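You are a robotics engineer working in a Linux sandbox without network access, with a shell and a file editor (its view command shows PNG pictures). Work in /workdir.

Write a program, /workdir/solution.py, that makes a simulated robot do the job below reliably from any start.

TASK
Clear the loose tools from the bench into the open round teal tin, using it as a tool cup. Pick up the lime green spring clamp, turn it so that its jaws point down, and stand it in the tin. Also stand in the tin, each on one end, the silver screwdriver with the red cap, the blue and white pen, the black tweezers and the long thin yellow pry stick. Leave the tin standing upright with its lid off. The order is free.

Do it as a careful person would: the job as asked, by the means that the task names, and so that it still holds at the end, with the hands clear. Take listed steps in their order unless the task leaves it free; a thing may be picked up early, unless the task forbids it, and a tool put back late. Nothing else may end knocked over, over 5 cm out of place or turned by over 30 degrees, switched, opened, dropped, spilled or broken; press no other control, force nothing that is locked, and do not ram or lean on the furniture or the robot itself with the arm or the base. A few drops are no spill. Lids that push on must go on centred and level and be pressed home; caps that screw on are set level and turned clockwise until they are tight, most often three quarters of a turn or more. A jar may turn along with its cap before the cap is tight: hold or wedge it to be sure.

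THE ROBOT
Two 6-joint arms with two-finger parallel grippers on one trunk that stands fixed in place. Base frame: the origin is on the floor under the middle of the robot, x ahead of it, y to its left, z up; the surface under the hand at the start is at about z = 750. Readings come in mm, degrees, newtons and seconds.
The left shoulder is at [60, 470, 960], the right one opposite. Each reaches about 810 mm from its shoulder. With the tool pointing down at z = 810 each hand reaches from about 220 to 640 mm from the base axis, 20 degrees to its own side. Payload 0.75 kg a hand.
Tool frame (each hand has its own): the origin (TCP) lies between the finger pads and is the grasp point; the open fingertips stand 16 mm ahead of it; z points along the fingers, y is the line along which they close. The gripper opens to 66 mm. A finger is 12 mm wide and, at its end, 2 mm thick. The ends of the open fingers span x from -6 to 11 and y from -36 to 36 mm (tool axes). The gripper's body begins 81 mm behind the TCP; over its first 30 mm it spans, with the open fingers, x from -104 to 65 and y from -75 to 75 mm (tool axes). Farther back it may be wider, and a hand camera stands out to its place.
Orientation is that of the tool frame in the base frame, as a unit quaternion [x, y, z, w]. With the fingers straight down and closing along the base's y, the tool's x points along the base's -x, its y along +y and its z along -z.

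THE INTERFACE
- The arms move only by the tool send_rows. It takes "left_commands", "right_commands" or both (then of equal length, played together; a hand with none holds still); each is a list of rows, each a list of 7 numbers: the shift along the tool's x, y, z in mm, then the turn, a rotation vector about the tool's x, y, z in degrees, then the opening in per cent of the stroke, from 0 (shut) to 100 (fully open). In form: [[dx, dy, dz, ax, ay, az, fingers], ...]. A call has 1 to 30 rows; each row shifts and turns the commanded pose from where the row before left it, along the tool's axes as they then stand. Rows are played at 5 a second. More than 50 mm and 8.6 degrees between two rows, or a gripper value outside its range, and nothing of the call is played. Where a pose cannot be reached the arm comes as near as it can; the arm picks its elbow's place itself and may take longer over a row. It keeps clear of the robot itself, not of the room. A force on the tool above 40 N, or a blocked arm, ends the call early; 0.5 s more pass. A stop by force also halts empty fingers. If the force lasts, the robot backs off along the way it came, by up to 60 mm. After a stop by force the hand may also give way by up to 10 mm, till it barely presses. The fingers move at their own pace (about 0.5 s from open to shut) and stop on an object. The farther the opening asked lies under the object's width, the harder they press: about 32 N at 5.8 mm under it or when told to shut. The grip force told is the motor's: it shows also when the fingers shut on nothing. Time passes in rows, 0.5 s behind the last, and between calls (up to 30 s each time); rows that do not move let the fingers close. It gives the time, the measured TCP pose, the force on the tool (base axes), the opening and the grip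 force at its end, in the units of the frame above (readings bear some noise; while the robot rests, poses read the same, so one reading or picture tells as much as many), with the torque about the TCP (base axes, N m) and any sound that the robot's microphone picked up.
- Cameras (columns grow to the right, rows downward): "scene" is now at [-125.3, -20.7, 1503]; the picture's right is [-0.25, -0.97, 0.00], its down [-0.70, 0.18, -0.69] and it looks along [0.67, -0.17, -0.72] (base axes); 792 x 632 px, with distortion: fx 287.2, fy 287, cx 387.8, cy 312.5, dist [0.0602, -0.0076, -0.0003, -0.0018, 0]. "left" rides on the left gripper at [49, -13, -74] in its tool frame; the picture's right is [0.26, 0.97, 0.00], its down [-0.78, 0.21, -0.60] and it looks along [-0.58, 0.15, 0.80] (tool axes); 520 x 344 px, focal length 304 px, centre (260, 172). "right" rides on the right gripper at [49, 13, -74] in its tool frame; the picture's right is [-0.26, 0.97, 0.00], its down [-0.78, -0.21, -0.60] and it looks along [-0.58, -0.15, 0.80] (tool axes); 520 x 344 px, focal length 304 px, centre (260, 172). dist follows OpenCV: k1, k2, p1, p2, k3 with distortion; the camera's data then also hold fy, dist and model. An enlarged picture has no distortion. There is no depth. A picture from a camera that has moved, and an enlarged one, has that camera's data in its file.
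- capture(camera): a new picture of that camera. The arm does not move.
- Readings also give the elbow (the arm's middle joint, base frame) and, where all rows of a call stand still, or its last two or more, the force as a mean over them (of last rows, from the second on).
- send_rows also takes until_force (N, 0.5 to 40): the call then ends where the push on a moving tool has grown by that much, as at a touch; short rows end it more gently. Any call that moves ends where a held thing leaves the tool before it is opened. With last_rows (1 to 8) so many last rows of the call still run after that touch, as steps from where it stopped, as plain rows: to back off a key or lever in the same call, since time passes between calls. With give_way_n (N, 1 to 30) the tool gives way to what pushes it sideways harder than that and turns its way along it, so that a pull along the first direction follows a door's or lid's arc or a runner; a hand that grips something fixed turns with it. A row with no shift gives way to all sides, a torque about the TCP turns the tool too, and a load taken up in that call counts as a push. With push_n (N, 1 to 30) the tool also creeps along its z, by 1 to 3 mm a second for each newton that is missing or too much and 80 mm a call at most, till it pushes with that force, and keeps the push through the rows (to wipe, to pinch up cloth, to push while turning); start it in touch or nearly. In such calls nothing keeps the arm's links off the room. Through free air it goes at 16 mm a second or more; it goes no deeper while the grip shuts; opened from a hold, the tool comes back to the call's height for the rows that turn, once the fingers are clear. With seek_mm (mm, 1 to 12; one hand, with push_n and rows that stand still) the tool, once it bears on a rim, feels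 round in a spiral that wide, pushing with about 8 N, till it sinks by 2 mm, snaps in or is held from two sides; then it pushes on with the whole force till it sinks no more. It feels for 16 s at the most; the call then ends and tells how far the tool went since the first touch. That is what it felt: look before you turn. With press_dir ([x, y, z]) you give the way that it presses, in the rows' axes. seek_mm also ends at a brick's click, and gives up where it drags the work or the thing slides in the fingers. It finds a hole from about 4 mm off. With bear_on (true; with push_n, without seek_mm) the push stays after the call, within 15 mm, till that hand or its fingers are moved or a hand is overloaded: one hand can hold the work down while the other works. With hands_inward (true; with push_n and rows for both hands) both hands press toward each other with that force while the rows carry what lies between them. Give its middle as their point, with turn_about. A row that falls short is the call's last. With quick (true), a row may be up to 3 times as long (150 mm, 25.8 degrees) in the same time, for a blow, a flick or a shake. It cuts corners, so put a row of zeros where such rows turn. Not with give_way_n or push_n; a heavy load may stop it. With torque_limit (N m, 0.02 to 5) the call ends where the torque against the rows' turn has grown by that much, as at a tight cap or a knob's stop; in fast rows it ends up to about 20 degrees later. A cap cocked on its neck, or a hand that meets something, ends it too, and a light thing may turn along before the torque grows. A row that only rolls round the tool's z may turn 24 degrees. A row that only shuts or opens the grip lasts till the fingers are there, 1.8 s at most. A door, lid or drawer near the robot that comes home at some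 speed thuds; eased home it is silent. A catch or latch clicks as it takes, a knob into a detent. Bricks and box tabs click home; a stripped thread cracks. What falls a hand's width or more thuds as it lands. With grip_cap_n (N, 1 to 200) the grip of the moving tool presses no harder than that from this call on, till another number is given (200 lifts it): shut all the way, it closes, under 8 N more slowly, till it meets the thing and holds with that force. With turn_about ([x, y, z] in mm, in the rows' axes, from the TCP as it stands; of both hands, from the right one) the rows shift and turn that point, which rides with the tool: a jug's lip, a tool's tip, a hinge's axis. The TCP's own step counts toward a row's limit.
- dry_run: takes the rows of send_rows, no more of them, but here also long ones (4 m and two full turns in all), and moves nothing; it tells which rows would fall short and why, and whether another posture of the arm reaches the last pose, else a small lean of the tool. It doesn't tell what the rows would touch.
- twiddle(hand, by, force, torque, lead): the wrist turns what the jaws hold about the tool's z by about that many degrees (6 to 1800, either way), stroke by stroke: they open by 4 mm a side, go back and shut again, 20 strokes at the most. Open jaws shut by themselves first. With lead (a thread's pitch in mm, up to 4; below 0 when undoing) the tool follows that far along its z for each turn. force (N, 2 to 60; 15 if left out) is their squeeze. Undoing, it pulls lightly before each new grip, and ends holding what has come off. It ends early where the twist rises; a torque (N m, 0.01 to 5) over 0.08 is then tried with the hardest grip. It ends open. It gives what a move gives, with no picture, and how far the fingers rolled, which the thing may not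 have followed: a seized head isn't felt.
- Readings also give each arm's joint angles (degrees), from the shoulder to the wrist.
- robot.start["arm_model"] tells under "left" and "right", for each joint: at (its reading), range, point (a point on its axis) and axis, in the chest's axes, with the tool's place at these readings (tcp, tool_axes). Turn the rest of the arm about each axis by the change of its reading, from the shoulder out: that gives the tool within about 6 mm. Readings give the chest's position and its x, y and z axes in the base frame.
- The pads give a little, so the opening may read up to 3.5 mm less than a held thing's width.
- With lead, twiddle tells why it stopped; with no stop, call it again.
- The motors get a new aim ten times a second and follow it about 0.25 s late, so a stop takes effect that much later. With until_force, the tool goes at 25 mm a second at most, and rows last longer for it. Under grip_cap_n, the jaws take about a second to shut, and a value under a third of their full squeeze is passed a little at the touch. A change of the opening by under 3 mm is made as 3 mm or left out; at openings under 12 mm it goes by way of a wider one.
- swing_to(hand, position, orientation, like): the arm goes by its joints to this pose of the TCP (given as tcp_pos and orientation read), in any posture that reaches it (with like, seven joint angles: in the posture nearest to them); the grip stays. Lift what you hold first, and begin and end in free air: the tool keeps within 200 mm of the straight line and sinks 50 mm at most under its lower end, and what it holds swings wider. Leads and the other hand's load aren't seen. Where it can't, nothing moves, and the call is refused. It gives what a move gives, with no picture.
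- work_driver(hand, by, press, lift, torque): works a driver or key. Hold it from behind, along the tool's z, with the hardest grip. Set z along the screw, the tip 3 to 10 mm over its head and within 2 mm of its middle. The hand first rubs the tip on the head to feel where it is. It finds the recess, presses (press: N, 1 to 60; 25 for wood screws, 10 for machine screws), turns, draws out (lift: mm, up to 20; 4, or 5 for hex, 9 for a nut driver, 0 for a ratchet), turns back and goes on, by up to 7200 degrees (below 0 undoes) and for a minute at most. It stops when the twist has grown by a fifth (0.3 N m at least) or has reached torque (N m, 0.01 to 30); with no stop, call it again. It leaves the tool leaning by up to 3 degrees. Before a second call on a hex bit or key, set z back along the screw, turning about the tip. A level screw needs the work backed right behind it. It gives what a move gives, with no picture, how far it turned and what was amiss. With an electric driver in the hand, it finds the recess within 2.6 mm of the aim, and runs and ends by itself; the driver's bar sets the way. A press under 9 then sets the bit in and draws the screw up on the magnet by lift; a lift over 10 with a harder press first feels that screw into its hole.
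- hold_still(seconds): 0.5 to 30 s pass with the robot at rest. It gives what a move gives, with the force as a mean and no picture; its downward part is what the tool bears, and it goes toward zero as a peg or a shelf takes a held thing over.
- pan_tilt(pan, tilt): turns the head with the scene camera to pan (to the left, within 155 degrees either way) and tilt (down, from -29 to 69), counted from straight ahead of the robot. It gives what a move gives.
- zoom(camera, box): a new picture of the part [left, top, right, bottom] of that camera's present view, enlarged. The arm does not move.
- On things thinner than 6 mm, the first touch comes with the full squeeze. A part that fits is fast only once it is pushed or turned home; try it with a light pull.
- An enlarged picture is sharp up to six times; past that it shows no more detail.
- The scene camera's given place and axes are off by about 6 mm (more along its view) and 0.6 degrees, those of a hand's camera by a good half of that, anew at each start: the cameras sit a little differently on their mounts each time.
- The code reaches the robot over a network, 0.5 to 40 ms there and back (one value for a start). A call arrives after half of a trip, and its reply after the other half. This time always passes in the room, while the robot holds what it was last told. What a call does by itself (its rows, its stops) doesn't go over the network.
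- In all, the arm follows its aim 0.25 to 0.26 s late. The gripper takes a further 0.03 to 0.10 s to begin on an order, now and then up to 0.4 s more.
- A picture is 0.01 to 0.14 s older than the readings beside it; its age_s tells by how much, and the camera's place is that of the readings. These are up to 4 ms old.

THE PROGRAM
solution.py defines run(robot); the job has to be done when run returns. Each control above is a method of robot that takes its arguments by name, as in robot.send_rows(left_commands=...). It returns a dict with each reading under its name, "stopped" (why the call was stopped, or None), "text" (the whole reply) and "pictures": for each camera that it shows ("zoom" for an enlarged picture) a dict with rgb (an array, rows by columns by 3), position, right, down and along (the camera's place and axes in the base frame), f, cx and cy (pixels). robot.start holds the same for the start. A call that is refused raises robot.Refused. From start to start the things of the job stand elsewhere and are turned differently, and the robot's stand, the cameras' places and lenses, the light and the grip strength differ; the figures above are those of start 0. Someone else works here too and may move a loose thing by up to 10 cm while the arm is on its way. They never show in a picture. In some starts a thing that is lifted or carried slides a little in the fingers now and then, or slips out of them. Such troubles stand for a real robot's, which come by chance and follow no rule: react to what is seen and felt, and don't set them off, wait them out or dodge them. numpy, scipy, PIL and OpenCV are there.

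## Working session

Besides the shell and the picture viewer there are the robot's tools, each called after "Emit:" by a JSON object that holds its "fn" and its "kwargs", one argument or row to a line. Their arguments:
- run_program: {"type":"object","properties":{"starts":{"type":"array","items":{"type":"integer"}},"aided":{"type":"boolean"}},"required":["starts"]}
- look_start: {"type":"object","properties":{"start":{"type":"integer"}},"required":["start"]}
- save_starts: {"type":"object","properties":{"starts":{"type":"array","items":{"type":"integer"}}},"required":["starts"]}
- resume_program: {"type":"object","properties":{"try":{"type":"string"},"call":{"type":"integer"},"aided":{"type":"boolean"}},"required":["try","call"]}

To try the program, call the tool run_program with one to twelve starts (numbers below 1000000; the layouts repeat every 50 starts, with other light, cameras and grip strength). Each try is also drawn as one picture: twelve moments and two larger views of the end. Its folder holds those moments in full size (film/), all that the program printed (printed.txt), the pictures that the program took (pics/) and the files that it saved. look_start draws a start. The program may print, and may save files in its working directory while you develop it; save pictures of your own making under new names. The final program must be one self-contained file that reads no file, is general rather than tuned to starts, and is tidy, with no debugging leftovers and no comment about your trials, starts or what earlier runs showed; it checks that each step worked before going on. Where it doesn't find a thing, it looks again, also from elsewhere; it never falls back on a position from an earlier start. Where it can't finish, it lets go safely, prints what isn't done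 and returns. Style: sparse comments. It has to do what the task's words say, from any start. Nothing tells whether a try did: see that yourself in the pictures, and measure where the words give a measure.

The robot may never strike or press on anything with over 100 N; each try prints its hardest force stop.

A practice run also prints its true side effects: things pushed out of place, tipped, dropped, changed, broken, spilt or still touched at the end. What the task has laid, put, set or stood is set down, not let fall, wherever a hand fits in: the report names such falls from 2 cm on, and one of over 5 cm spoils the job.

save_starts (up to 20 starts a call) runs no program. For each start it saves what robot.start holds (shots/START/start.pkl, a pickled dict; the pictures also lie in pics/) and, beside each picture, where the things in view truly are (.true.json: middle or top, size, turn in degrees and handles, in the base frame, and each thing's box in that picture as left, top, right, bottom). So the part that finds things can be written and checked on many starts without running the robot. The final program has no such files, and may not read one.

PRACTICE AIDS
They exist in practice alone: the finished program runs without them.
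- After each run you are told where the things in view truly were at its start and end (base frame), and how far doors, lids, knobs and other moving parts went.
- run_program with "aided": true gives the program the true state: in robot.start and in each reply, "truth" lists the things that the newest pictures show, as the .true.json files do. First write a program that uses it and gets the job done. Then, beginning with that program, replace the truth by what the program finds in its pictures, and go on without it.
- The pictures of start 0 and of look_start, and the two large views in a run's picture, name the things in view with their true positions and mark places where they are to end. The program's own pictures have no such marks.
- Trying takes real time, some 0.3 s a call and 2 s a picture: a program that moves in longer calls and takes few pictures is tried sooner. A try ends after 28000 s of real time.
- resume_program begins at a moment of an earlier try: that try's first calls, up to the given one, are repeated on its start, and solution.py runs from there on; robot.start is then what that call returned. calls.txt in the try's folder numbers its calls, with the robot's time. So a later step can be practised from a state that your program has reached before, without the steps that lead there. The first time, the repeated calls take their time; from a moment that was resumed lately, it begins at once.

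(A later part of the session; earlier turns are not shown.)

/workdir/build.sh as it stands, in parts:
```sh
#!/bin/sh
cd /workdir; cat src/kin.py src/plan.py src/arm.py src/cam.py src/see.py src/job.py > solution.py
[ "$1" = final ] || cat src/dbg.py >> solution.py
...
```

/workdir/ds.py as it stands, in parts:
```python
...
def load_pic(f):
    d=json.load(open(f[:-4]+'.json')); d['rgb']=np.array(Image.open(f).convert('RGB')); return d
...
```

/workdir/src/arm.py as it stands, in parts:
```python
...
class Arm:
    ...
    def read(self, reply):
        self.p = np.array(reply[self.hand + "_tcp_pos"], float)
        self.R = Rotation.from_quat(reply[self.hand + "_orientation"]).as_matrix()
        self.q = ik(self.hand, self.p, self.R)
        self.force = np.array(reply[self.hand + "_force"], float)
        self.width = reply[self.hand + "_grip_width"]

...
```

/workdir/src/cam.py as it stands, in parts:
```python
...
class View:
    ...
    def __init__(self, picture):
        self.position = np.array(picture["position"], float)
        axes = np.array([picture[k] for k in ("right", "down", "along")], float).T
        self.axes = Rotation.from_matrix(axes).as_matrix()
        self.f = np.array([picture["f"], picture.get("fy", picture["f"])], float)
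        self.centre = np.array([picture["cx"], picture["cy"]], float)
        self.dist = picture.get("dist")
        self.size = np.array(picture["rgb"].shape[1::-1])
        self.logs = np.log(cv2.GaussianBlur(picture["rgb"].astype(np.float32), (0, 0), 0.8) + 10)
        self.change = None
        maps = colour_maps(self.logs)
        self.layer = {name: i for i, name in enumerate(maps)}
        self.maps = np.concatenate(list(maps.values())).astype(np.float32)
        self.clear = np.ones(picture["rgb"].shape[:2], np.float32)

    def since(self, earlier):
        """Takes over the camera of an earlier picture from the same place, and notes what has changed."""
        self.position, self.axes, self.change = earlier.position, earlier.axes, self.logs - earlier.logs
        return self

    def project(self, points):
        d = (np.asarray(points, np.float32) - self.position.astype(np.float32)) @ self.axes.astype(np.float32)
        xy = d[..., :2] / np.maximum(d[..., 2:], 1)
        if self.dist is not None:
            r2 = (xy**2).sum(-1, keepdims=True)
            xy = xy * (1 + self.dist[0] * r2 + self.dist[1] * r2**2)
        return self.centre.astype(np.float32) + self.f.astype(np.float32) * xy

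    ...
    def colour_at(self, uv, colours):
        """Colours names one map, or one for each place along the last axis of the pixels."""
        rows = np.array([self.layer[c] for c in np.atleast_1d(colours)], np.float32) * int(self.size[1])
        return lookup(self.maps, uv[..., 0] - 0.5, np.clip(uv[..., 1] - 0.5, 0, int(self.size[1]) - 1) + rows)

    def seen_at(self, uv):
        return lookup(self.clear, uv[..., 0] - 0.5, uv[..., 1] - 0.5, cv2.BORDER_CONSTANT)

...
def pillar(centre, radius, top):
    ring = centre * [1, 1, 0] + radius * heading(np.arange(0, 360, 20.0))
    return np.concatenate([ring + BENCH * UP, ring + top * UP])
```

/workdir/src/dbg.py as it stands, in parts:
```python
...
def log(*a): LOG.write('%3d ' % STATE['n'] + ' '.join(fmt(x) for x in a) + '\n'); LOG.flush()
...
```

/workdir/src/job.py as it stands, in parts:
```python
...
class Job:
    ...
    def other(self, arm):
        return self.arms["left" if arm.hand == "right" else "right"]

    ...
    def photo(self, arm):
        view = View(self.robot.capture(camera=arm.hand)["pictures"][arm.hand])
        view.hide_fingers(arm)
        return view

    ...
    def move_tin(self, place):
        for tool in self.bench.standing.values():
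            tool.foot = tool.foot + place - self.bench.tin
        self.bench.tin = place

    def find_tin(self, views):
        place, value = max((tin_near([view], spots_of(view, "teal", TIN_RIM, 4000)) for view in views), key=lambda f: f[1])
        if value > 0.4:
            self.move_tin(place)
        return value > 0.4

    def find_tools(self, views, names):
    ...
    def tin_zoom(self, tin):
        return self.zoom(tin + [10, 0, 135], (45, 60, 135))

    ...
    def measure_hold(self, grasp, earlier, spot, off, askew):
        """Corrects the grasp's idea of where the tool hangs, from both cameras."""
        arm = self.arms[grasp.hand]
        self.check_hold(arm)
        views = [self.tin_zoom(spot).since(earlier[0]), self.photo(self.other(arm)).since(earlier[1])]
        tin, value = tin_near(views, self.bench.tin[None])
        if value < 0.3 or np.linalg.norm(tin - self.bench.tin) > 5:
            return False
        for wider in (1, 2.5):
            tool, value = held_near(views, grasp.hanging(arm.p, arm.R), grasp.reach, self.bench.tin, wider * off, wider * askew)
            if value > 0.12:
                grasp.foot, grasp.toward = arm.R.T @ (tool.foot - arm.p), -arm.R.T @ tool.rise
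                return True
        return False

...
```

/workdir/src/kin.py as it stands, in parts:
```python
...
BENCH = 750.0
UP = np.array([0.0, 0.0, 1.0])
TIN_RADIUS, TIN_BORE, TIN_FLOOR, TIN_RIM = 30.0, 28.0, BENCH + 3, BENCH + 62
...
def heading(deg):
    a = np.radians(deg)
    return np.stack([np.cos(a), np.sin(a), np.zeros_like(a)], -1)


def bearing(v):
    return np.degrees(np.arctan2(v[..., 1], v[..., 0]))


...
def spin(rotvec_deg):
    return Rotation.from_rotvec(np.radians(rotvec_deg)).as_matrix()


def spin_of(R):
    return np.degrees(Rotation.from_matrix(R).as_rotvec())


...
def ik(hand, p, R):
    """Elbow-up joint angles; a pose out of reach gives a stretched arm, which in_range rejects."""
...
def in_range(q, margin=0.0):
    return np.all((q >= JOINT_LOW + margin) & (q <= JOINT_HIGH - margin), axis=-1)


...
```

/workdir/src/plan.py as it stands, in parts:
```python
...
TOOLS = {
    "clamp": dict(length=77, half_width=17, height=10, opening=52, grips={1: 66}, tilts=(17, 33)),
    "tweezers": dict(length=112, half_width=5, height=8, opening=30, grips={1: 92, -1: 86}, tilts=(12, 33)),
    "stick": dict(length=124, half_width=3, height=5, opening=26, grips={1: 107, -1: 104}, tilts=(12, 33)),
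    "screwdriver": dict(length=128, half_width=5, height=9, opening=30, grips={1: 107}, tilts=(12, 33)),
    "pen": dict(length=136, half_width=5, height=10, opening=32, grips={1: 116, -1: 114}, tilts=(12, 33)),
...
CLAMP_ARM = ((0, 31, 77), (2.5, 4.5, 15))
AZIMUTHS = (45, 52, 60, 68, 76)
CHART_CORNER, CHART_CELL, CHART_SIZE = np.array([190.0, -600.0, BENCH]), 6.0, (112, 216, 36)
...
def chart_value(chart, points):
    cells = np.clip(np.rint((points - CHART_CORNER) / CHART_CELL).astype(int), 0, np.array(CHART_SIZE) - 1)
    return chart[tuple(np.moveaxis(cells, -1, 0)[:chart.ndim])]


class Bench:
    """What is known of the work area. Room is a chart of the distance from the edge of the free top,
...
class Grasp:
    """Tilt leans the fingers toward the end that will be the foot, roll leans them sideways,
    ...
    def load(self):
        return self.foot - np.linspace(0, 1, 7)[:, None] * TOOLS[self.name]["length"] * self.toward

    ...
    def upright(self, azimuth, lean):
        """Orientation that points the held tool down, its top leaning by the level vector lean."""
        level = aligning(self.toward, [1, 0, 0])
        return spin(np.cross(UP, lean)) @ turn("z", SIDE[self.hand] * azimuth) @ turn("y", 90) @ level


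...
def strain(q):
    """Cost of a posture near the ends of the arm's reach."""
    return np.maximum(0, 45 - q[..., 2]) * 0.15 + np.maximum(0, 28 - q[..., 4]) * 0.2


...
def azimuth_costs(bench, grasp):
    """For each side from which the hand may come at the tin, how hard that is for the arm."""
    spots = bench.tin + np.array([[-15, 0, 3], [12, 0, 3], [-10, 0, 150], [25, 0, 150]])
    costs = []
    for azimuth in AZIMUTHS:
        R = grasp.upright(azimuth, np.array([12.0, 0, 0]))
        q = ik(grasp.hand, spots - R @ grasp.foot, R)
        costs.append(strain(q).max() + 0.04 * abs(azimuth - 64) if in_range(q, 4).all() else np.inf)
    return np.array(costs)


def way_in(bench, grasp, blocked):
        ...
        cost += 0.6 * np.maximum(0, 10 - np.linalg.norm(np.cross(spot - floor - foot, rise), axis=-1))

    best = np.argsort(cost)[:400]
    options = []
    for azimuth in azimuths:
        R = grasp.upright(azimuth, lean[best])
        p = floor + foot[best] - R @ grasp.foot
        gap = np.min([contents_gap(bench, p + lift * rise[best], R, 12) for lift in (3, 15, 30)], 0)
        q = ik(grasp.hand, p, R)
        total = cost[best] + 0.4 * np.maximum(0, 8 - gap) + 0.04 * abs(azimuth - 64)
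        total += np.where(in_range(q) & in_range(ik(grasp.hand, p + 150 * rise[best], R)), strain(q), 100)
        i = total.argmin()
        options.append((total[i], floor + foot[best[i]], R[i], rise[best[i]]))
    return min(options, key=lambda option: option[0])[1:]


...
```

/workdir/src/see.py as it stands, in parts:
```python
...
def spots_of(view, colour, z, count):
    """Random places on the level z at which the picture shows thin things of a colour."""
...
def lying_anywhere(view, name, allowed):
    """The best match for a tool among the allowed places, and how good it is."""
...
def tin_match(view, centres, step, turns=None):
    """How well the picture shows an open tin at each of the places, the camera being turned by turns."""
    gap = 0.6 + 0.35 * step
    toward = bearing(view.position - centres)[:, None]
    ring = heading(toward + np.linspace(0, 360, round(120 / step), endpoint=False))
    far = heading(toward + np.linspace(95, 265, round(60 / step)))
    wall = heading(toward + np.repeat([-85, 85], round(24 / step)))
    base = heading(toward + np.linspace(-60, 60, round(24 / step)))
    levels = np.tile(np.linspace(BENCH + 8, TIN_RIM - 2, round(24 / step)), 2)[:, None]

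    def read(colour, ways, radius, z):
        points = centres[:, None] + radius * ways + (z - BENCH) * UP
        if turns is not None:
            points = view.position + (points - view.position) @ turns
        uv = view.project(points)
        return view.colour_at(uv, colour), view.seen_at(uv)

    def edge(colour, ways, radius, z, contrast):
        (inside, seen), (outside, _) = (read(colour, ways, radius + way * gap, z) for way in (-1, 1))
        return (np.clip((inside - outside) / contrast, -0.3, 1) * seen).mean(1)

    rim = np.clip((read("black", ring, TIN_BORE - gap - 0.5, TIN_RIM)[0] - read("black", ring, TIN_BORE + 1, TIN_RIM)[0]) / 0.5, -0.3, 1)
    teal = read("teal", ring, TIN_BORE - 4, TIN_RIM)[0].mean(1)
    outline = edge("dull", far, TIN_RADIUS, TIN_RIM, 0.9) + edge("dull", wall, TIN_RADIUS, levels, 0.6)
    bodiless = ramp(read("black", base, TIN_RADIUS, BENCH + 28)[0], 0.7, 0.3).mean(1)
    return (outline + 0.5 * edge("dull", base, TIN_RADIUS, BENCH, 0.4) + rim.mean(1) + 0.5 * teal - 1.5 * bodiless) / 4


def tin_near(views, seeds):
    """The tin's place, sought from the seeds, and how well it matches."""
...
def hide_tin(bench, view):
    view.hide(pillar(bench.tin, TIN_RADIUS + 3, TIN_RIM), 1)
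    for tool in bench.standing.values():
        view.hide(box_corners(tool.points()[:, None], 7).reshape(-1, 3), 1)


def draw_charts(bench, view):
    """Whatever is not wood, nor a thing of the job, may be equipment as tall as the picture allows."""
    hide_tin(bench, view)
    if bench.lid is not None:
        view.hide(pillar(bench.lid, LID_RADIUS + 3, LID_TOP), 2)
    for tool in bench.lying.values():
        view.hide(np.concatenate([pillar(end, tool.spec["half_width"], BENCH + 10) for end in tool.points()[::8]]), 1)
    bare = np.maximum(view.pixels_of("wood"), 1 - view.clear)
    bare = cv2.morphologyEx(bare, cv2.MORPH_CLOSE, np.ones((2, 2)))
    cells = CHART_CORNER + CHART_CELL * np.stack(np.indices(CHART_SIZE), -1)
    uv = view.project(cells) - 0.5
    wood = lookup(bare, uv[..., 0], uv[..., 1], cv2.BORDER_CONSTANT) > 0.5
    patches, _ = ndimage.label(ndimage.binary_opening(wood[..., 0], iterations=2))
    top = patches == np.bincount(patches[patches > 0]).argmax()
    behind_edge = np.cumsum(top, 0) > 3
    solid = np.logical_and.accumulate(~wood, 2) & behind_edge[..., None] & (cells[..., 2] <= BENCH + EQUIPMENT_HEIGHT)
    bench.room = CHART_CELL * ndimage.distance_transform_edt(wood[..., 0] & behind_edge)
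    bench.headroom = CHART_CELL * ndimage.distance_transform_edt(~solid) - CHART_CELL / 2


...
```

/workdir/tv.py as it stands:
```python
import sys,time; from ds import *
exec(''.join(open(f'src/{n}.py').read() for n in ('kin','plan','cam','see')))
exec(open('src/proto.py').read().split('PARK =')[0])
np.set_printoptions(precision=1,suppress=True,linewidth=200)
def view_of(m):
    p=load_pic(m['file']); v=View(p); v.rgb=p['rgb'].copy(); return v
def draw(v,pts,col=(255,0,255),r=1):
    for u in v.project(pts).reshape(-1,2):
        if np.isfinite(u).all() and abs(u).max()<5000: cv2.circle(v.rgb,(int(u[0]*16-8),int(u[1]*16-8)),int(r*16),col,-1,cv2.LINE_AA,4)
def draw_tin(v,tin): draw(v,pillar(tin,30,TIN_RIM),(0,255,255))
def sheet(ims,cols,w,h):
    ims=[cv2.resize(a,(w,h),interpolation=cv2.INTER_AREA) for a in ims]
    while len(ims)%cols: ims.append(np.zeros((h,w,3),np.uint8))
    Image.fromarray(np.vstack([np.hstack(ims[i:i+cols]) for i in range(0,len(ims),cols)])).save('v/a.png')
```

View /workdir/v/a.png

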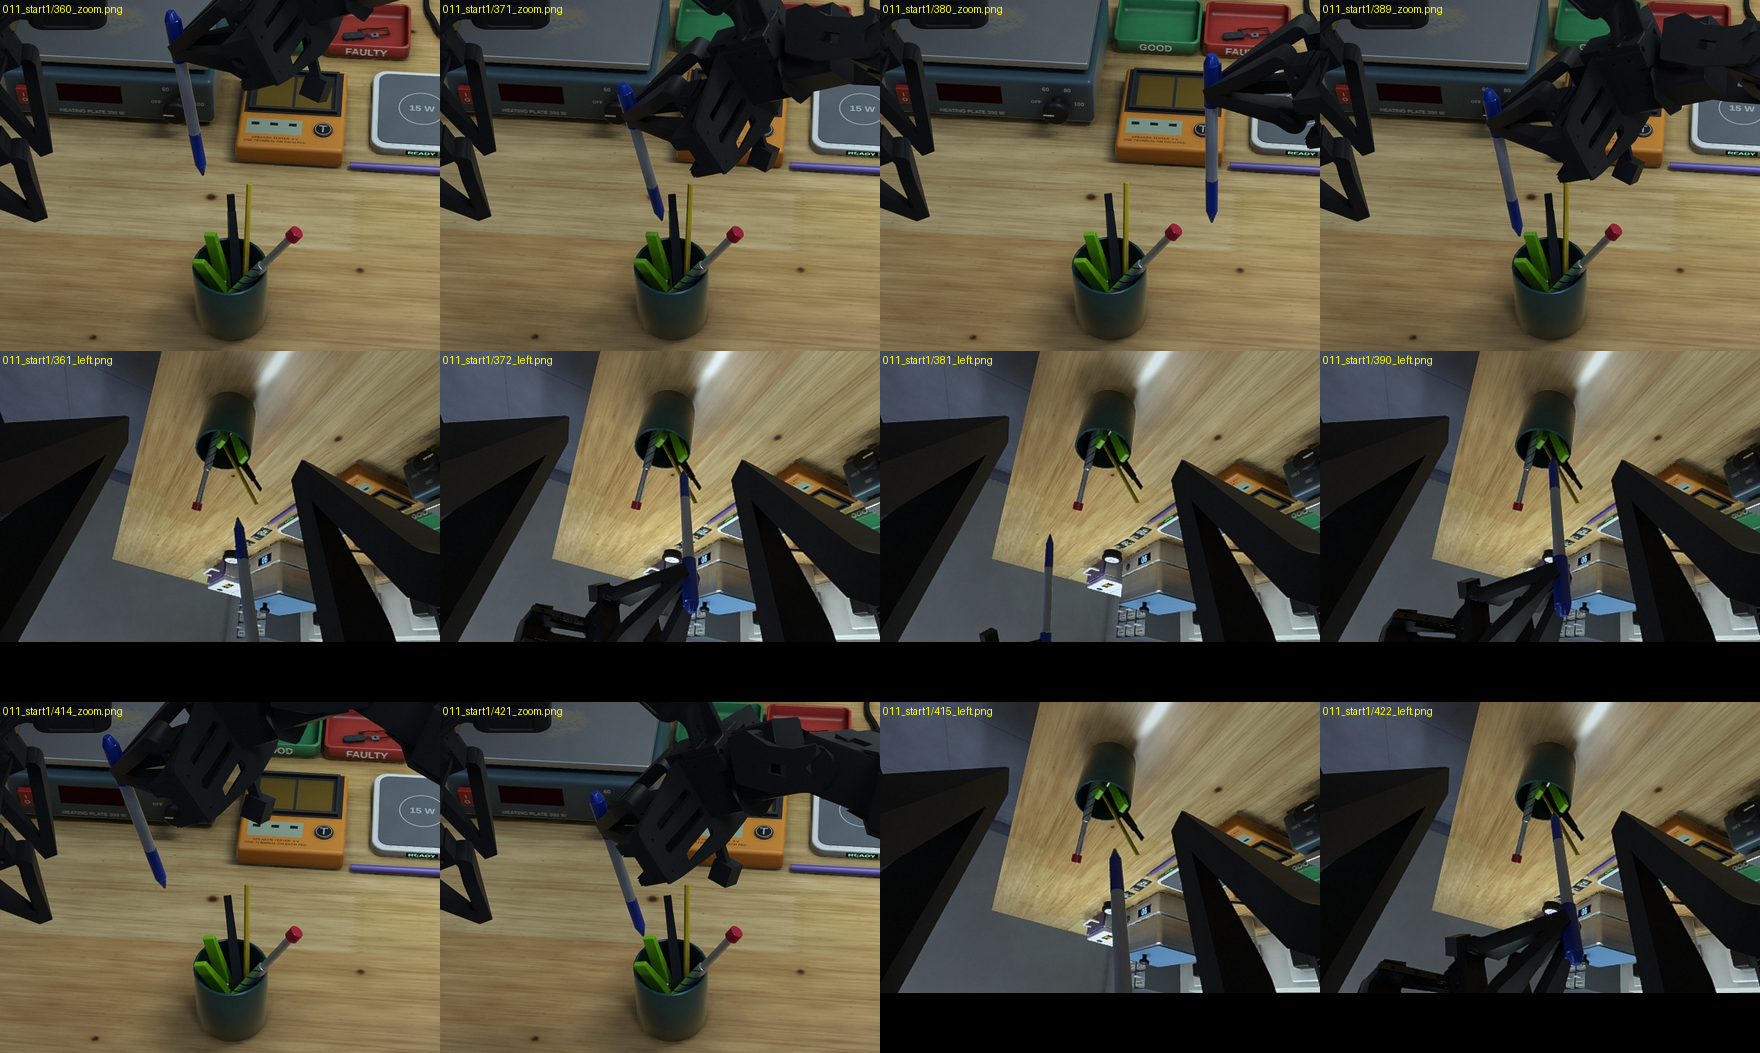

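```bash
cd /workdir && cat runs/011_start1/pics/414_zoom.json | head -c 600; echo; python - <<'E'
exec(open('/workdir/src/kin.py').read()+open('/workdir/src/plan.py').read())
np.set_printoptions(precision=0,suppress=True)
g=Grasp('right','pen',1,116,19)
tin=np.array([440,81,753.])
for az in (45,60,68,76):
  for lean in (10*heading(0.),10*heading(15.),10*heading(45.),15*heading(60.),15*heading(75.),15*heading(-60.)):
    R=g.upright(az,lean); rise=spin(np.cross(UP,lean))@UP
    print(az,lean,*[ik('right',tin+rise*h-R@g.foot,R) for h in (0,80,160)])
E
```

```text
{"position": [-126.5, 7.0, 1497.6], "right": [0.0856, -0.9963, 0.0], "down": [-0.7628, -0.0656, -0.6433], "along": [0.6409, 0.0551, -0.7656], "f": 2037.2, "cx": 473.3, "cy": 469.2, "age_s": 0.11}
45 [10.  0.  0.] [  56.   43.   83. -142.   12.  154.] [ 55.  36.  78. -74.   6.  85.] [ 54.  33.  68. -19.  16.  29.]
45 [10.  3.  0.] [  57.   44.   80. -124.   10.  135.] [ 56.  38.  74. -53.  10.  62.] [ 55.  36.  63. -19.  21.  27.]
45 [7. 7. 0.] [  59.   45.   77. -100.   12.  107.] [ 58.  40.  69. -49.  16.  54.] [ 58.  39.  55. -25.  28.  29.]
45 [ 8. 13.  0.] [ 60.  47.  69. -61.  16.  65.] [ 60.  46.  57. -33.  26.  35.] [ 60.  52.  30. -20.  45.  20.]
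45 [ 4. 14.  0.] [ 61.  47.  70. -72.  18.  73.] [ 62.  45.  58. -43.  26.  42.] [ 62.  50.  35. -27.  42.  24.]
45 [  8. -13.   0.] [  55.   42.   94. -171.   33. -172.] [  52.   32.   97. -173.   24. -171.] [  50.   22.   95. -179.   13. -166.]
60 [10.  0.  0.] [  50.   44.   83.  135.   17. -132.] [ 49.  37.  78.  94.  13. -90.] [ 48.  34.  69.  50.  19. -45.]
60 [10.  3.  0.] [  51.   44.   81.  127.   14. -126.] [ 50.  38.  75.  73.  12. -71.] [ 49.  36.  63.  36.  21. -33.]
60 [7. 7. 0.] [  53.   44.   78.  116.    8. -117.] [ 53.  39.  70.  40.  12. -41.] [ 52.  39.  57.  18.  25. -18.]
60 [ 8. 13.  0.] [ 54.  46.  71.  35.   9. -38.] [ 54.  45.  58.  13.  22. -15.] [55. 50. 33.  7. 41. -8.]
60 [ 4. 14.  0.] [ 56.  46.  72.  19.   6. -25.] [56. 44. 60.  4. 19. -9.] [57. 48. 38.  1. 38. -6.]
60 [  8. -13.   0.] [  48.   44.   94.  156.   39. -151.] [  46.   34.   96.  146.   32. -141.] [  43.   25.   94.  129.   26. -123.]
68 [10.  0.  0.] [  47.   45.   81.  116.   25. -118.] [ 46.  39.  76.  90.  24. -90.] [ 45.  36.  66.  63.  28. -61.]
68 [10.  3.  0.] [  48.   45.   79.  108.   22. -111.] [ 47.  40.  72.  78.  22. -79.] [ 46.  38.  61.  52.  29. -51.]
68 [7. 7. 0.] [  50.   45.   76.   96.   18. -102.] [ 50.  41.  68.  60.  20. -64.] [ 50.  40.  54.  37.  31. -38.]
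68 [ 8. 13.  0.] [ 51.  47.  69.  59.  17. -66.] [ 51.  46.  56.  33.  27. -38.] [ 52.  53.  28.  20.  46. -22.]
68 [ 4. 14.  0.] [ 53.  47.  70.  57.  14. -67.] [ 54.  45.  58.  28.  24. -36.] [ 54.  49.  34.  16.  42. -21.]
68 [  8. -13.   0.] [  45.   46.   91.  141.   44. -143.] [  42.   36.   93.  131.   39. -132.] [  40.   27.   91.  117.   35. -115.]
76 [10.  0.  0.] [  44.   48.   77.  104.   34. -110.] [ 43.  42.  71.  86.  34. -90.] [ 42.  39.  61.  68.  38. -68.]
76 [10.  3.  0.] [  45.   48.   74.   97.   31. -104.] [ 44.  43.  68.  78.  33. -82.] [ 44.  41.  55.  60.  39. -60.]
76 [7. 7. 0.] [ 47.  48.  72.  87.  28. -97.] [ 47.  43.  64.  65.  31. -72.] [ 47.  44.  48.  47.  39. -49.]
76 [ 8. 13.  0.] [ 48.  50.  65.  64.  28. -74.] [ 49.  49.  51.  44.  36. -50.] [ 49.  61.  12.  29.  57. -28.]
76 [ 4. 14.  0.] [ 50.  49.  66.  62.  25. -75.] [ 51.  47.  54.  41.  33. -51.] [ 52.  55.  24.  26.  51. -31.]
76 [  8. -13.   0.] [  42.   49.   87.  129.   49. -136.] [  40.   38.   89.  120.   46. -126.] [  37.   30.   87.  108.   44. -111.]
```

```bash
cd /workdir && cat > ev.py <<'E'
"""Anomalies in the logs of tries."""
import sys,re,glob
for d in sys.argv[1:]:
    L=open(d+'/log.txt').read().splitlines(); out=[]; cur=''
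    for l in L:
        w=l.split()
        if len(w)<2: continue
        if w[1]=='PICK': cur=w[2][:3]+w[3][0].upper(); out.append(cur)
        elif w[1]=='RELAY': out.append('relay')
        elif w[1]=='SETBACK': out.append('<<%s:%s>>'%(w[0],' '.join(w[2:])))
        elif w[1]=='STOP': out.append('<<%s:STOP %s>>'%(w[0],' '.join(w[6:16])))
        elif w[1]=='NOT': z=float(w[-1].strip(']')); out.append('<%s:notin %s>'%(w[0],'%.0f'%z if z>-500 else 'unseen'))
        elif w[1]=='DOWN': out.append('z%.0f'%float(w[-1].strip(']')))
        elif w[1]=='tight': out.append('<%s:tight %s>'%(w[0],' '.join(w[3:])))
        elif w[1]=='felt' and w[2]=='False': out.append('<%s:nofeel>'%w[0])
        elif w[1]=='held' and float(w[2])<0.22: out.append('<%s:held %s>'%(w[0],w[2]))
        elif w[1]=='near' and float(w[2])<0.25: out.append('<%s:near %s>'%(w[0],w[2]))
        elif w[1]=='align' and float(w[2])<0.5: out.append('<%s:align %s>'%(w[0],w[2]))
        elif w[1]=='in' and float(w[3])<(0.7 if w[2]=='clamp' else 0.08): out.append('<%s:%s %s>'%(w[0],w[2][:3],w[3]))
        elif w[1]=='END': out.append(w[2])
        elif w[1].startswith('Traceback'): out.append('<<TRACEBACK>>')
    print(d.split('/')[-1],' '.join(out))
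E
python ev.py runs/011_start{1,2,4,5,6}; grep -h SURVEY runs/011_start{1,2,4,5,6}/log.txt | sed 's/ tin \[.*//' | awk 'NR%3==1'
```

```text
011_start1 claR <44:notin unseen> z7 tweL z-2 stiL z-2 scrL z3 penR <324:notin unseen> <340:notin 73> <369:notin 40> <<379:STOP (right hand): the force on the tool passed its limit>> <390:notin 64> z8 t=472
011_start2 relay claR claR z2 tweL z4 stiL z1 relay scrL scrL z5 penR z2 t=492
011_start4 relay claR claL z3 tweL z-3 stiL z-2 scrL z5 <315:scr 0.02> relay penR penL <379:scr 0.02> <389:notin unseen> <392:scr 0.01> z3 t=501
011_start5 relay claR claL z9 tweL z9 stiL z7 scrL <278:held 0.16> z8 penR z4 t=436
011_start6 claR z4 tweL z-2 stiL z-1 scrL z1 penR z5 t=391
  6 SURVEY t=8 tin 0.79, tin 0.78, lid 0.43, lid 0.95, cla 0.77, cla 0.00, twe 0.45, twe 0.84, sti -0.00, sti 0.82, scr 0.15, scr 0.83, pen 0.82, pen -0.08
234 SURVEY t=252 tin 0.60, tin 0.59, lid 0.43, lid 0.95, scr 0.16, scr 0.83, pen 0.82, pen -0.08
  6 SURVEY t=8 tin 0.79, tin 0.64, lid 0.37, lid 0.97, cla 0.80, cla -1.00, twe 0.51, twe 0.83, sti 0.25, sti 0.80, scr 0.81, scr 0.04, pen 0.81, pen 0.12
181 SURVEY t=203 tin 0.64, tin 0.48, lid 0.38, lid 0.97, sti 0.25, sti 0.80, scr 0.80, scr 0.04, pen 0.81, pen 0.11
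357 SURVEY t=410 tin 0.56, tin 0.40, lid 0.36, lid 0.97, pen 0.81, pen 0.12
 42 SURVEY t=56 tin 0.86, tin 0.86, lid 0.44, lid 0.95, cla 0.80, cla -0.00, twe 0.49, twe 0.85, sti -0.00, sti 0.85, scr 0.42, scr 0.84, pen 0.84, pen -0.08
254 SURVEY t=290 tin 0.63, tin 0.62, lid 0.41, lid 0.96, scr 0.42, scr 0.84, pen 0.84, pen -0.01
439 SURVEY t=501 tin 0.51, tin 0.51, lid 0.42, lid 0.96
114 SURVEY t=133 tin 0.50, tin 0.74, lid 0.37, lid 0.97, twe 0.51, twe 0.81, sti -1.00, sti 0.74, scr 0.12, scr 0.82, pen 0.85, pen 0.10
316 SURVEY t=361 tin 0.42, tin 0.59, lid 0.37, lid 0.97, pen 0.85, pen -0.06
 70 SURVEY t=79 tin 0.64, tin 0.63, lid 0.48, lid 0.97, twe 0.66, twe 0.82, sti 0.00, sti 0.77, scr 0.10, scr 0.79, pen 0.81, pen 0.13
281 SURVEY t=316 tin 0.54, tin 0.54, lid 0.48, lid 0.97, pen 0.81, pen 0.13
```

```bash
cd /workdir && cat ds.py | head -30; cat > sv.py <<'E'
from tv import *
import glob,pickle,os
def surveys(d):
    fs=sorted(f for f in glob.glob(d+'/pics/*.png') if not os.path.basename(f).startswith('000'))
    meta=pickle.load(open(d+'/meta.pkl','rb'))
    assert len(fs)==len(meta),(len(fs),len(meta))
    for f,m in zip(fs,meta): m['file']=f
    return meta
E
python - <<'E'
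import sys; sys.path.insert(0,'/workdir')
from sv import *
m=surveys('runs/011_start3')
print(m[0]['keys'], m[3]['keys']); print([ (x['file'][-14:],[f['tag'] for f in x.get('fits',[])]) for x in m[:12]])
E
```

```text
import pickle, glob, json, os, numpy as np
from PIL import Image
def load_pic(f):
    d=json.load(open(f[:-4]+'.json')); d['rgb']=np.array(Image.open(f).convert('RGB')); return d
def dataset(run):
    meta=pickle.load(open(run+'/meta.pkl','rb'))
    fs=sorted([f for f in glob.glob(run+'/pics/*.png') if not os.path.basename(f).startswith('000')], key=lambda f:int(os.path.basename(f).split('_')[0]))
    for m,f in zip(meta,fs): m['file']=f
    return meta
['stopped', 'taken'] ['stopped', 'taken']
[('/005_scene.png', []), ('s/006_zoom.png', []), ('s/007_zoom.png', ['survey']), ('/010_right.png', ['near']), ('/013_right.png', ['near']), ('/051_scene.png', []), ('s/052_zoom.png', []), ('s/053_zoom.png', ['survey']), ('s/056_left.png', ['near']), ('s/059_left.png', ['near']), ('s/062_left.png', ['near']), ('s/083_zoom.png', [])]
```

```bash
cd /workdir && cat > t6.py <<'E'
from sv import *
def terms(view,centres,step=2.5):
    gap = 0.6 + 0.35 * step
    toward = bearing(view.position - centres)[:, None]
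    ring = heading(toward + np.linspace(0, 360, round(120 / step), endpoint=False))
    far = heading(toward + np.linspace(95, 265, round(60 / step)))
    wall = heading(toward + np.repeat([-85, 85], round(24 / step)))
    base = heading(toward + np.linspace(-60, 60, round(24 / step)))
    levels = np.tile(np.linspace(BENCH + 8, TIN_RIM - 2, round(24 / step)), 2)[:, None]
    def read(colour, ways, radius, z):
        points = centres[:, None] + radius * ways + (z - BENCH) * UP
        uv = view.project(points)
        return view.colour_at(uv, colour), view.seen_at(uv)
    def edge(colour, ways, radius, z, contrast):
        (inside, seen), (outside, _) = (read(colour, ways, radius + way * gap, z) for way in (-1, 1))
        return (np.clip((inside - outside) / contrast, -0.3, 1) * seen).mean(1)
    rim = np.clip((read("black", ring, TIN_BORE - gap - 0.5, TIN_RIM)[0] - read("black", ring, TIN_BORE + 1, TIN_RIM)[0]) / 0.5, -0.3, 1)
    return np.array([edge("dull", far, TIN_RADIUS, TIN_RIM, 0.9),edge("dull", wall, TIN_RADIUS, levels, 0.6),edge("dull", base, TIN_RADIUS, BENCH, 0.4),rim.mean(1),read("teal", ring, TIN_BORE - 4, TIN_RIM)[0].mean(1),
       read("teal", base, TIN_RADIUS, BENCH+45)[0].mean(1),read("teal", base, TIN_RADIUS, BENCH+25)[0].mean(1),read("wood", base, TIN_RADIUS+14, BENCH)[0].mean(1),read("black", base, TIN_RADIUS, BENCH+28)[0].mean(1)])[:,0]
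np.set_printoptions(precision=2)
for d in sys.argv[1:]:
    M=surveys(d); S=[i for i,m in enumerate(M) if m['file'].endswith('scene.png')]
    for i in (S[0],S[-1]):
        vs=[view_of(M[i+1]),view_of(M[i+2])]
        r=[tin_near([v],spots_of(v,'teal',TIN_RIM,4000)) for v in vs]; k=int(r[1][1]>r[0][1]); tin=r[k][0]
        print(d[-10:],'T %.2f'%r[k][1],terms(vs[k],tin[None]))
        if i==S[0]:
          for v in vs:
            s=spots_of(v,'teal',TIN_RIM,8000); s=s[np.linalg.norm((s-tin)[:,:2],axis=1)>110]
            f=tin_near([v],s)
            if f[0] is not None and f[1]>0.15: print('           F %.2f'%f[1],terms(v,f[0][None]),f[0][:2].round())
E
python t6.py runs/010_start0 runs/011_start*
```

```text
010_start0 T 0.87 [1.   0.53 0.9  0.99 1.   0.25 0.   1.   1.59]
           F 0.24 [0.   0.46 0.42 0.15 0.28 0.13 0.   1.   1.92] [695.  61.]
           F 0.25 [ 0.08  0.38  1.   -0.02  0.1   0.8   1.    1.    1.17] [552. 281.]
010_start0 T 0.54 [0.61 0.55 0.89 0.5  0.11 0.31 0.   1.   1.63]
011_start1 T 0.79 [0.91 0.39 0.73 1.   1.   0.46 0.01 1.   1.55]
           F 0.18 [0.1  0.46 0.14 0.03 0.15 0.09 0.08 0.   2.1 ] [ 223. -367.]
           F 0.21 [0.12 0.4  0.04 0.1  0.38 0.07 0.01 1.   1.46] [662. 283.]
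011_start1 T 0.51 [0.46 0.38 0.82 0.66 0.33 0.5  0.01 1.   1.28]
011_start2 T 0.79 [0.89 0.42 0.7  1.   1.   0.43 0.   1.   1.51]
           F 0.22 [0.02 0.41 0.31 0.12 0.31 0.23 0.02 1.   1.98] [686.  45.]
           F 0.21 [-0.02  0.65  0.03  0.01  0.35  1.    0.36  1.    1.67] [535. 258.]
011_start2 T 0.54 [0.52 0.42 0.87 0.68 0.22 0.46 0.   1.   1.52]
011_start3 T 0.59 [0.09 0.37 0.86 0.99 1.   0.39 0.   1.   1.38]
           F 0.16 [ 0.03  0.18 -0.    0.13  0.95  0.2   0.    0.47  0.71] [ 756. -382.]
           F 0.24 [ 0.05  0.37  1.   -0.01  0.07  0.8   1.    1.    1.26] [531. 316.]
011_start3 T 0.39 [0.   0.37 0.85 0.63 0.23 0.4  0.   0.93 1.38]
011_start4 T 0.87 [0.99 0.51 0.94 0.98 1.   0.63 0.14 1.   1.33]
           F 0.22 [0.02 0.45 0.17 0.09 0.47 0.17 0.04 0.7  2.01] [686. 108.]
           F 0.22 [0.02 0.44 0.16 0.11 0.47 0.15 0.01 0.7  1.85] [686. 109.]
011_start4 T 0.51 [0.42 0.53 0.95 0.5  0.27 0.68 0.21 1.   1.35]
011_start5 T 0.88 [1.   0.56 0.93 0.99 1.   0.47 0.   1.   1.42]
           F 0.18 [-0.02  0.27  0.6   0.1   0.16  0.39  0.12  0.91  1.87] [702. 126.]
           F 0.23 [-0.04  0.42  1.   -0.02  0.14  0.8   1.    1.    1.13] [549. 345.]
011_start5 T 0.55 [0.6  0.55 0.91 0.51 0.17 0.49 0.   1.   1.43]
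011_start6 T 0.79 [0.94 0.38 0.71 1.   1.   0.2  0.   1.   1.4 ]
           F 0.18 [0.14 0.03 0.02 0.27 0.62 0.39 0.   1.   0.82] [ 746. -294.]
           F 0.24 [-0.03  0.42  1.   -0.02  0.16  0.81  1.    1.    1.12] [501. 330.]
011_start6 T 0.53 [0.51 0.36 0.8  0.7  0.26 0.17 0.   1.   1.4 ]
```

```bash
cd /workdir && cat > t7.py <<'E'
from sv import *
ims=[]
for d,n in (('runs/010_start0',0),('runs/011_start4',0),('runs/011_start6',0)):
    M=surveys(d); m=[m for m in M if m['file'].endswith('zoom.png') and load_pic(m['file'])['f']>1500][n]
    v=view_of(m); tin,val=tin_near([v],spots_of(v,'teal',TIN_RIM,4000))
    c=v.project(tin+[0,0,35]).astype(int); t=bearing(v.position-tin)
    im=cv2.resize(v.rgb[c[1]-100:c[1]+100,c[0]-100:c[0]+100],None,fx=3,fy=3,interpolation=cv2.INTER_CUBIC)
    im=(255*(im/255.)**0.6).astype(np.uint8)
    pts=np.concatenate([pillar(tin,30,TIN_RIM)]+[tin+30*heading(t+np.array([-85,85.]))+z*UP for z in range(5,62,8)])
    for u in v.project(pts): cv2.circle(im,tuple(((u-c+100)*3).astype(int).tolist()),2,(255,0,255),-1)
    ims.append(im)
sheet(ims,3,600,600)
E
python t7.py
```

```text
(no output)
```

View /workdir/v/a.png

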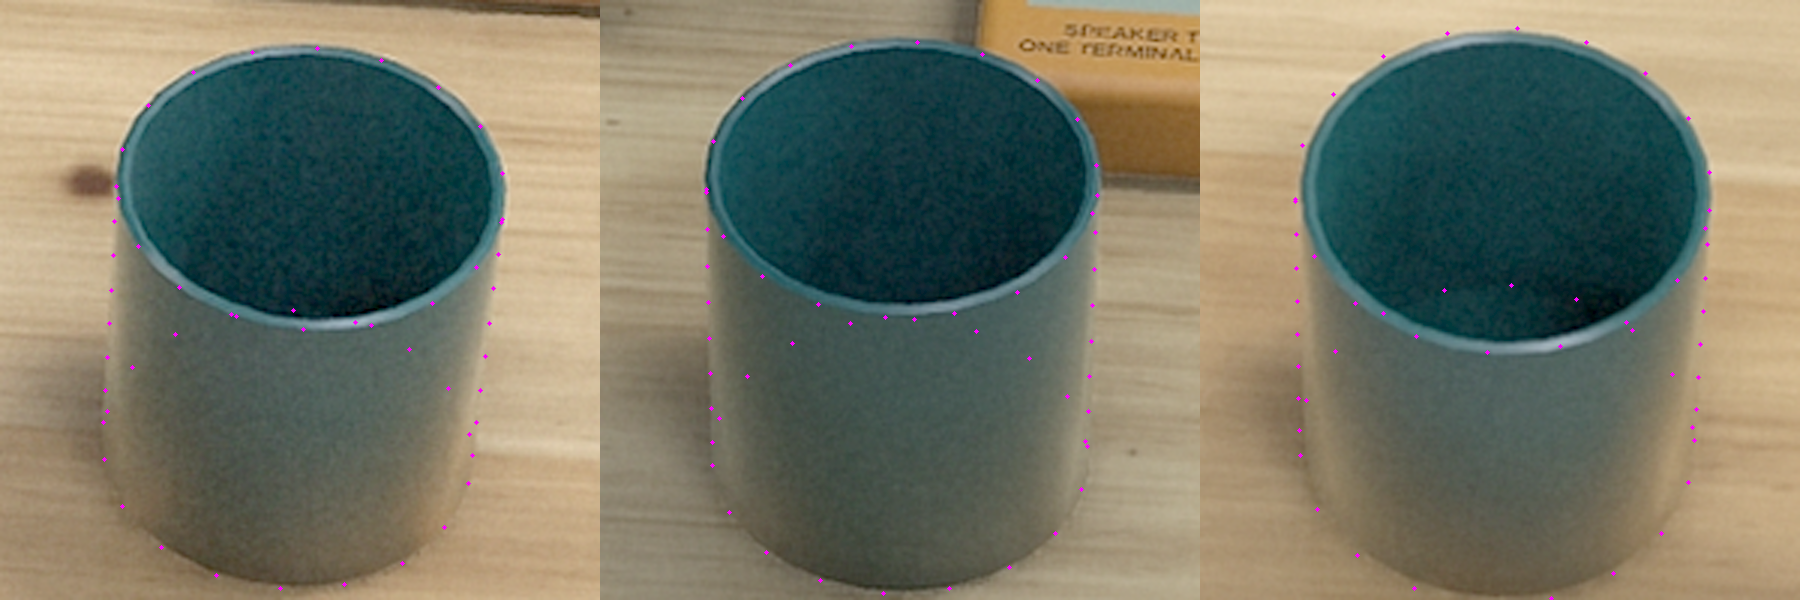

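```bash
cd /workdir && cat > t8.py <<'E'
from sv import *
np.set_printoptions(precision=2)
for d,n in (('runs/011_start1',44),('runs/011_start1',324),('runs/011_start3',80),('runs/011_start4',389)):
    M=surveys(d); i=[k for k,m in enumerate(M) if m['n']==n][0]
    j=max(k for k in range(i) if any(f['tag']=='align' for f in M[k].get('fits',[])))
    f=[f for f in M[j]['fits'] if f['tag']=='align'][0]
    a=view_of(M[j]); b=view_of(M[i]); z=view_of(M[i-1])
    print(d,n,M[j]['file'][-14:],M[i]['file'][-14:],'cam moved',b.position-a.position,spin_of(b.axes@a.axes.T), 'shift px',cv2.phaseCorrelate(a.logs[...,0],b.logs[...,0])[0])
    b.position,b.axes=f['cam'][0]
    for vs in ([z],[b],[z,b]):
        r=tin_near(vs,f['tin'][None]); print('   ',r[0]-f['tin'],r[1])
E
python t8.py
```

```text
Traceback (most recent call last):
  File "/workdir/t8.py", line 4, in <module>
    M=surveys(d); i=[k for k,m in enumerate(M) if m['n']==n][0]
                    ~~~~~~~~~~~~~~~~~~~~~~~~~~~~~~~~~~~~~~~~^^^
IndexError: list index out of range
```

```bash
cd /workdir && sed -i "s/if m\['n'\]==n\]\[0\]/if m['n']<=n][-1]/" t8.py && python t8.py
```

```text
runs/011_start1 44 s/040_left.png s/051_left.png cam moved [ 1.3 -2.1 -0.6] [-0.35  0.01 -0.07] shift px (-0.012605353258152263, 0.21225602195389115)
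    [0.29 0.   0.  ] 0.7350615
    [0.45 6.89 0.  ] 0.9071379
    [0.53 5.95 0.  ] 0.6121923
runs/011_start1 324 s/358_left.png s/361_left.png cam moved [ 1.4 -1.8  0.3] [-0.1  -0.29 -0.47] shift px (-0.06705172933396852, -0.027494609428771355)
    [ 0.94 -1.02  0.  ] 0.54678345
    [-0.2   5.26  0.  ] 0.70537364
    [-0.22  5.05  0.  ] 0.5034889
runs/011_start3 80 /086_right.png /094_right.png cam moved [0.8 1.6 0.3] [ 0.34 -0.38  0.16] shift px (-0.19363928083663495, -0.43560677574319584)
    [2.38 0.22 0.  ] 0.57315266
    [ 0.84 -6.98  0.  ] 0.83058566
    [ 1.54 -3.83  0.  ] 0.5089516
runs/011_start4 389 /418_right.png /427_right.png cam moved [1.2 1.7 0.3] [ 0.31 -0.2   0.13] shift px (0.5238548299046784, -0.17306631655864635)
    [ 0.07 -0.07  0.  ] 0.5896505
    [-2.08 -7.46  0.  ] 0.71058816
    [-2.19 -7.41  0.  ] 0.45609078
```

```bash
cd /workdir && cat > t8.py <<'E'
from sv import *
import json
np.set_printoptions(precision=1)
for d in sys.argv[1:]:
    M=surveys(d); out=[]
    for j,m in enumerate(M):
        if any(f['tag']=='align' for f in m.get('fits',[])):
            a=json.load(open(m['file'][:-4]+'.json')); s=[]
            for k in (j+2,j+4):
                if k<len(M) and M[k]['file'][-9:]==m['file'][-9:]:
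                    b=json.load(open(M[k]['file'][:-4]+'.json'))
                    s.append('%.1f'%np.linalg.norm(np.array(b['position'])+290*np.array(b['along'])-a['position']-290*np.array(a['along'])))
                else: break
            if s: out.append('/'.join(s))
    print(d,' '.join(out))
E
python t8.py runs/010_start0 runs/011_start[12456]; sed -n '28,46p' runs/011_start1/calls.txt | tr '\n' ';'
```

```text
runs/010_start0 1.3/2.0 1.0/1.8 1.2/1.8 1.2/1.7 1.4/2.0
runs/011_start1 1.2/3.4 0.2/0.5 1.6/2.6 1.0/2.1 1.3/1.8 2.9/3.4 0.7/1.0 0.2/0.5 0.1/0.2 0.1/0.2
runs/011_start2 0.8/1.4 1.4/2.0 2.3/3.0 1.1/1.8 1.5/2.7
runs/011_start4 1.7/2.6 1.3/2.0 1.4/2.2 1.5/3.0 2.3/3.6 0.2/1.6
runs/011_start5 0.7/1.5 2.1/3.0 1.0/1.5 1.5/2.1 1.6/2.2
runs/011_start6 2.0/3.5 2.3/3.3 1.6/2.9 2.5/4.5 1.8/2.8
28 33.8 s send_rows;29 40.3 s send_rows;30 42.4 s send_rows;31 42.4 s zoom;32 45.9 s send_rows;33 45.9 s capture;34 47.8 s send_rows;35 47.8 s zoom;36 47.9 s capture;37 49.3 s send_rows;38 50.0 s send_rows;39 50.7 s send_rows;40 51.4 s send_rows;41 52.1 s send_rows;42 52.1 s zoom;43 52.2 s capture;44 53.1 s send_rows;45 55.3 s send_rows;46 55.3 s zoom;
```

```bash
cd /workdir && python - <<'E'
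def sub(f,a,b):
    s=open(f).read(); assert s.count(a)==1,(f,a,s.count(a)); open(f,'w').write(s.replace(a,b))
sub('src/cam.py','''        self.change = None
''','''        self.as_read, self.change = (self.position, self.axes), None
''')
sub('src/cam.py','''    def since(self, earlier):
        """Takes over the camera of an earlier picture from the same place, and notes what has changed."""
        self.position, self.axes, self.change = earlier.position, earlier.axes, self.logs - earlier.logs
        return self
''','''    def since(self, earlier, target):
        """Takes over the correction of an earlier view from the same place, and notes what has changed near the target."""
        self.position = self.position + earlier.position - earlier.as_read[0]
        self.axes = earlier.axes @ earlier.as_read[1].T @ self.axes
        creep = np.c_[np.eye(2), self.project(target) - earlier.project(target)]
        self.change = self.logs - cv2.warpAffine(earlier.logs, creep, self.logs.shape[1::-1], borderMode=cv2.BORDER_REPLICATE)
        return self
''')
sub('src/job.py','''        views = [self.tin_zoom(spot).since(earlier[0]), self.photo(self.other(arm)).since(earlier[1])]
        tin, value = tin_near(views, self.bench.tin[None])
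        if value < 0.3 or''','''        views = [view.since(old, spot) for view, old in zip([self.tin_zoom(spot), self.photo(self.other(arm))], earlier)]
        tin, value = tin_near(views, self.bench.tin[None])
        if value < 0.25 or''')
sub('src/see.py','''    outline = edge("dull", far, TIN_RADIUS, TIN_RIM, 0.9) + edge("dull", wall, TIN_RADIUS, levels, 0.6)
''','''    sides = 0.8 * edge("dull", far, TIN_RADIUS, TIN_RIM, 0.9) + 0.5 * edge("dull", wall, TIN_RADIUS, levels, 0.6)
''')
sub('src/see.py','''(outline + 0.5 * edge("dull", base, TIN_RADIUS, BENCH, 0.4) + rim.mean(1) + 0.5 * teal - 1.5 * bodiless) / 4''','''(sides + 0.7 * edge("dull", base, TIN_RADIUS, BENCH, 0.4) + 1.5 * rim.mean(1) + 0.5 * teal - 1.5 * bodiless) / 4''')
sub('src/see.py','''ndimage.distance_transform_edt(wood[..., 0] & behind_edge)''','''ndimage.distance_transform_edt(top)''')
sub('src/job.py','''        if value > 0.4:
            self.move_tin(place)
        return value > 0.4
''','''        found = value > 0.36 or value > 0.24 and self.bench.tin is not None and np.linalg.norm(place - self.bench.tin) < 8
        if found:
            self.move_tin(place)
        return found
''')
sub('src/plan.py','np.maximum(0, 28 - q[..., 4]) * 0.2','np.maximum(0, 32 - q[..., 4]) * 0.25')
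sub('src/plan.py','AZIMUTHS = (45, 52, 60, 68, 76)','AZIMUTHS = (45, 52, 60, 68, 76, 84)')
sub('src/plan.py','''        q = ik(grasp.hand, p, R)
        total = cost[best] + 0.4 * np.maximum(0, 8 - gap) + 0.04 * abs(azimuth - 64)
        total += np.where(in_range(q) & in_range(ik(grasp.hand, p + 150 * rise[best], R)), strain(q), 100)
''','''        q = np.array([ik(grasp.hand, p + lift * rise[best], R) for lift in (0, 50, 100, 155)])
        total = cost[best] + 0.4 * np.maximum(0, 8 - gap) + 0.04 * abs(azimuth - 64)
        total += np.where(in_range(q).all(0), strain(q).max(0), 100)
''')
sub('src/plan.py','[[-15, 0, 3], [12, 0, 3], [-10, 0, 150], [25, 0, 150]]','[[-15, 0, 3], [12, 0, 3], [0, 0, 70], [-10, 0, 150], [25, 0, 150]]')
E
cat > t9.py <<'E'
from sv import *
ims=[]
for d in sys.argv[1:]:
    M=surveys(d); i=[i for i,m in enumerate(M) if m['file'].endswith('scene.png')][0]
    f=[f for m in M for f in m.get('fits',[]) if f['tag']=='survey'][0]
    b=Bench(); b.tin,b.lid=f['tin'],f['lid']; sc=view_of(M[i]); draw_charts(b,sc)
    free=ndimage.maximum_filter(b.room,11)>20
    vs=[view_of(M[i+1]),view_of(M[i+2])]
    for v in vs: hide_tin(b,v)
    out=[]
    for n in TOOLS:
        r=[lying_anywhere(v,n,lambda p:chart_value(free,p)) for v in vs]
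        t,val=max(r,key=lambda x:x[1]); b.lying[n]=t
        fa=[lying_anywhere(v,n,lambda p:chart_value(free,p)&(t.gap(np.c_[p[:,:2],p[:,0]])>45)) for v in vs]
        ft,fv=max(fa,key=lambda x:x[1])
        out.append('%s %.2f/%.2f%s'%(n[:3],val,fv,ft.middle[:2].round() if fv>0.25 else ''))
    print(d[-10:],*out)
    draw_charts(b,sc)
    im=np.zeros(b.room.shape+(3,),np.uint8); im[...,1]=np.clip(b.room*4,0,160)+60*(b.room>0); im[...,2]=free*90
    im[...,0]=(b.headroom<0).sum(-1)*11
    for t in b.lying.values():
        for p in t.points(): c=np.rint((p-CHART_CORNER)/6).astype(int); im[c[0],c[1]]=255
    ims.append(im[::-1,::-1])
sheet(ims,3,648,336)
E
python t9.py runs/011_start*
```

```text
011_start1 cla 0.77/-0.00 twe 0.84/0.45[737.  28.] sti 0.82/-0.00 scr 0.83/0.15 pen 0.82/0.23
011_start2 cla 0.80/-0.09 twe 0.83/0.51[739. -69.] sti 0.80/-0.10 scr 0.81/0.13 pen 0.81/0.12
011_start3 cla 0.84/-0.00 twe 0.85/0.56[ 797. -146.] sti 0.83/-0.00 scr 0.72/0.01 pen 0.82/0.15
011_start4 cla 0.79/-0.00 twe 0.85/0.50[755.  -4.] sti 0.85/-0.00 scr 0.84/0.15 pen 0.84/0.19
011_start5 cla 0.81/-0.00 twe 0.82/0.51[751.  14.] sti 0.74/-0.00 scr 0.82/0.12 pen 0.85/0.09
011_start6 cla 0.85/-0.00 twe 0.83/0.66[ 781. -130.] sti 0.77/-0.00 scr 0.78/0.10 pen 0.81/0.11
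```

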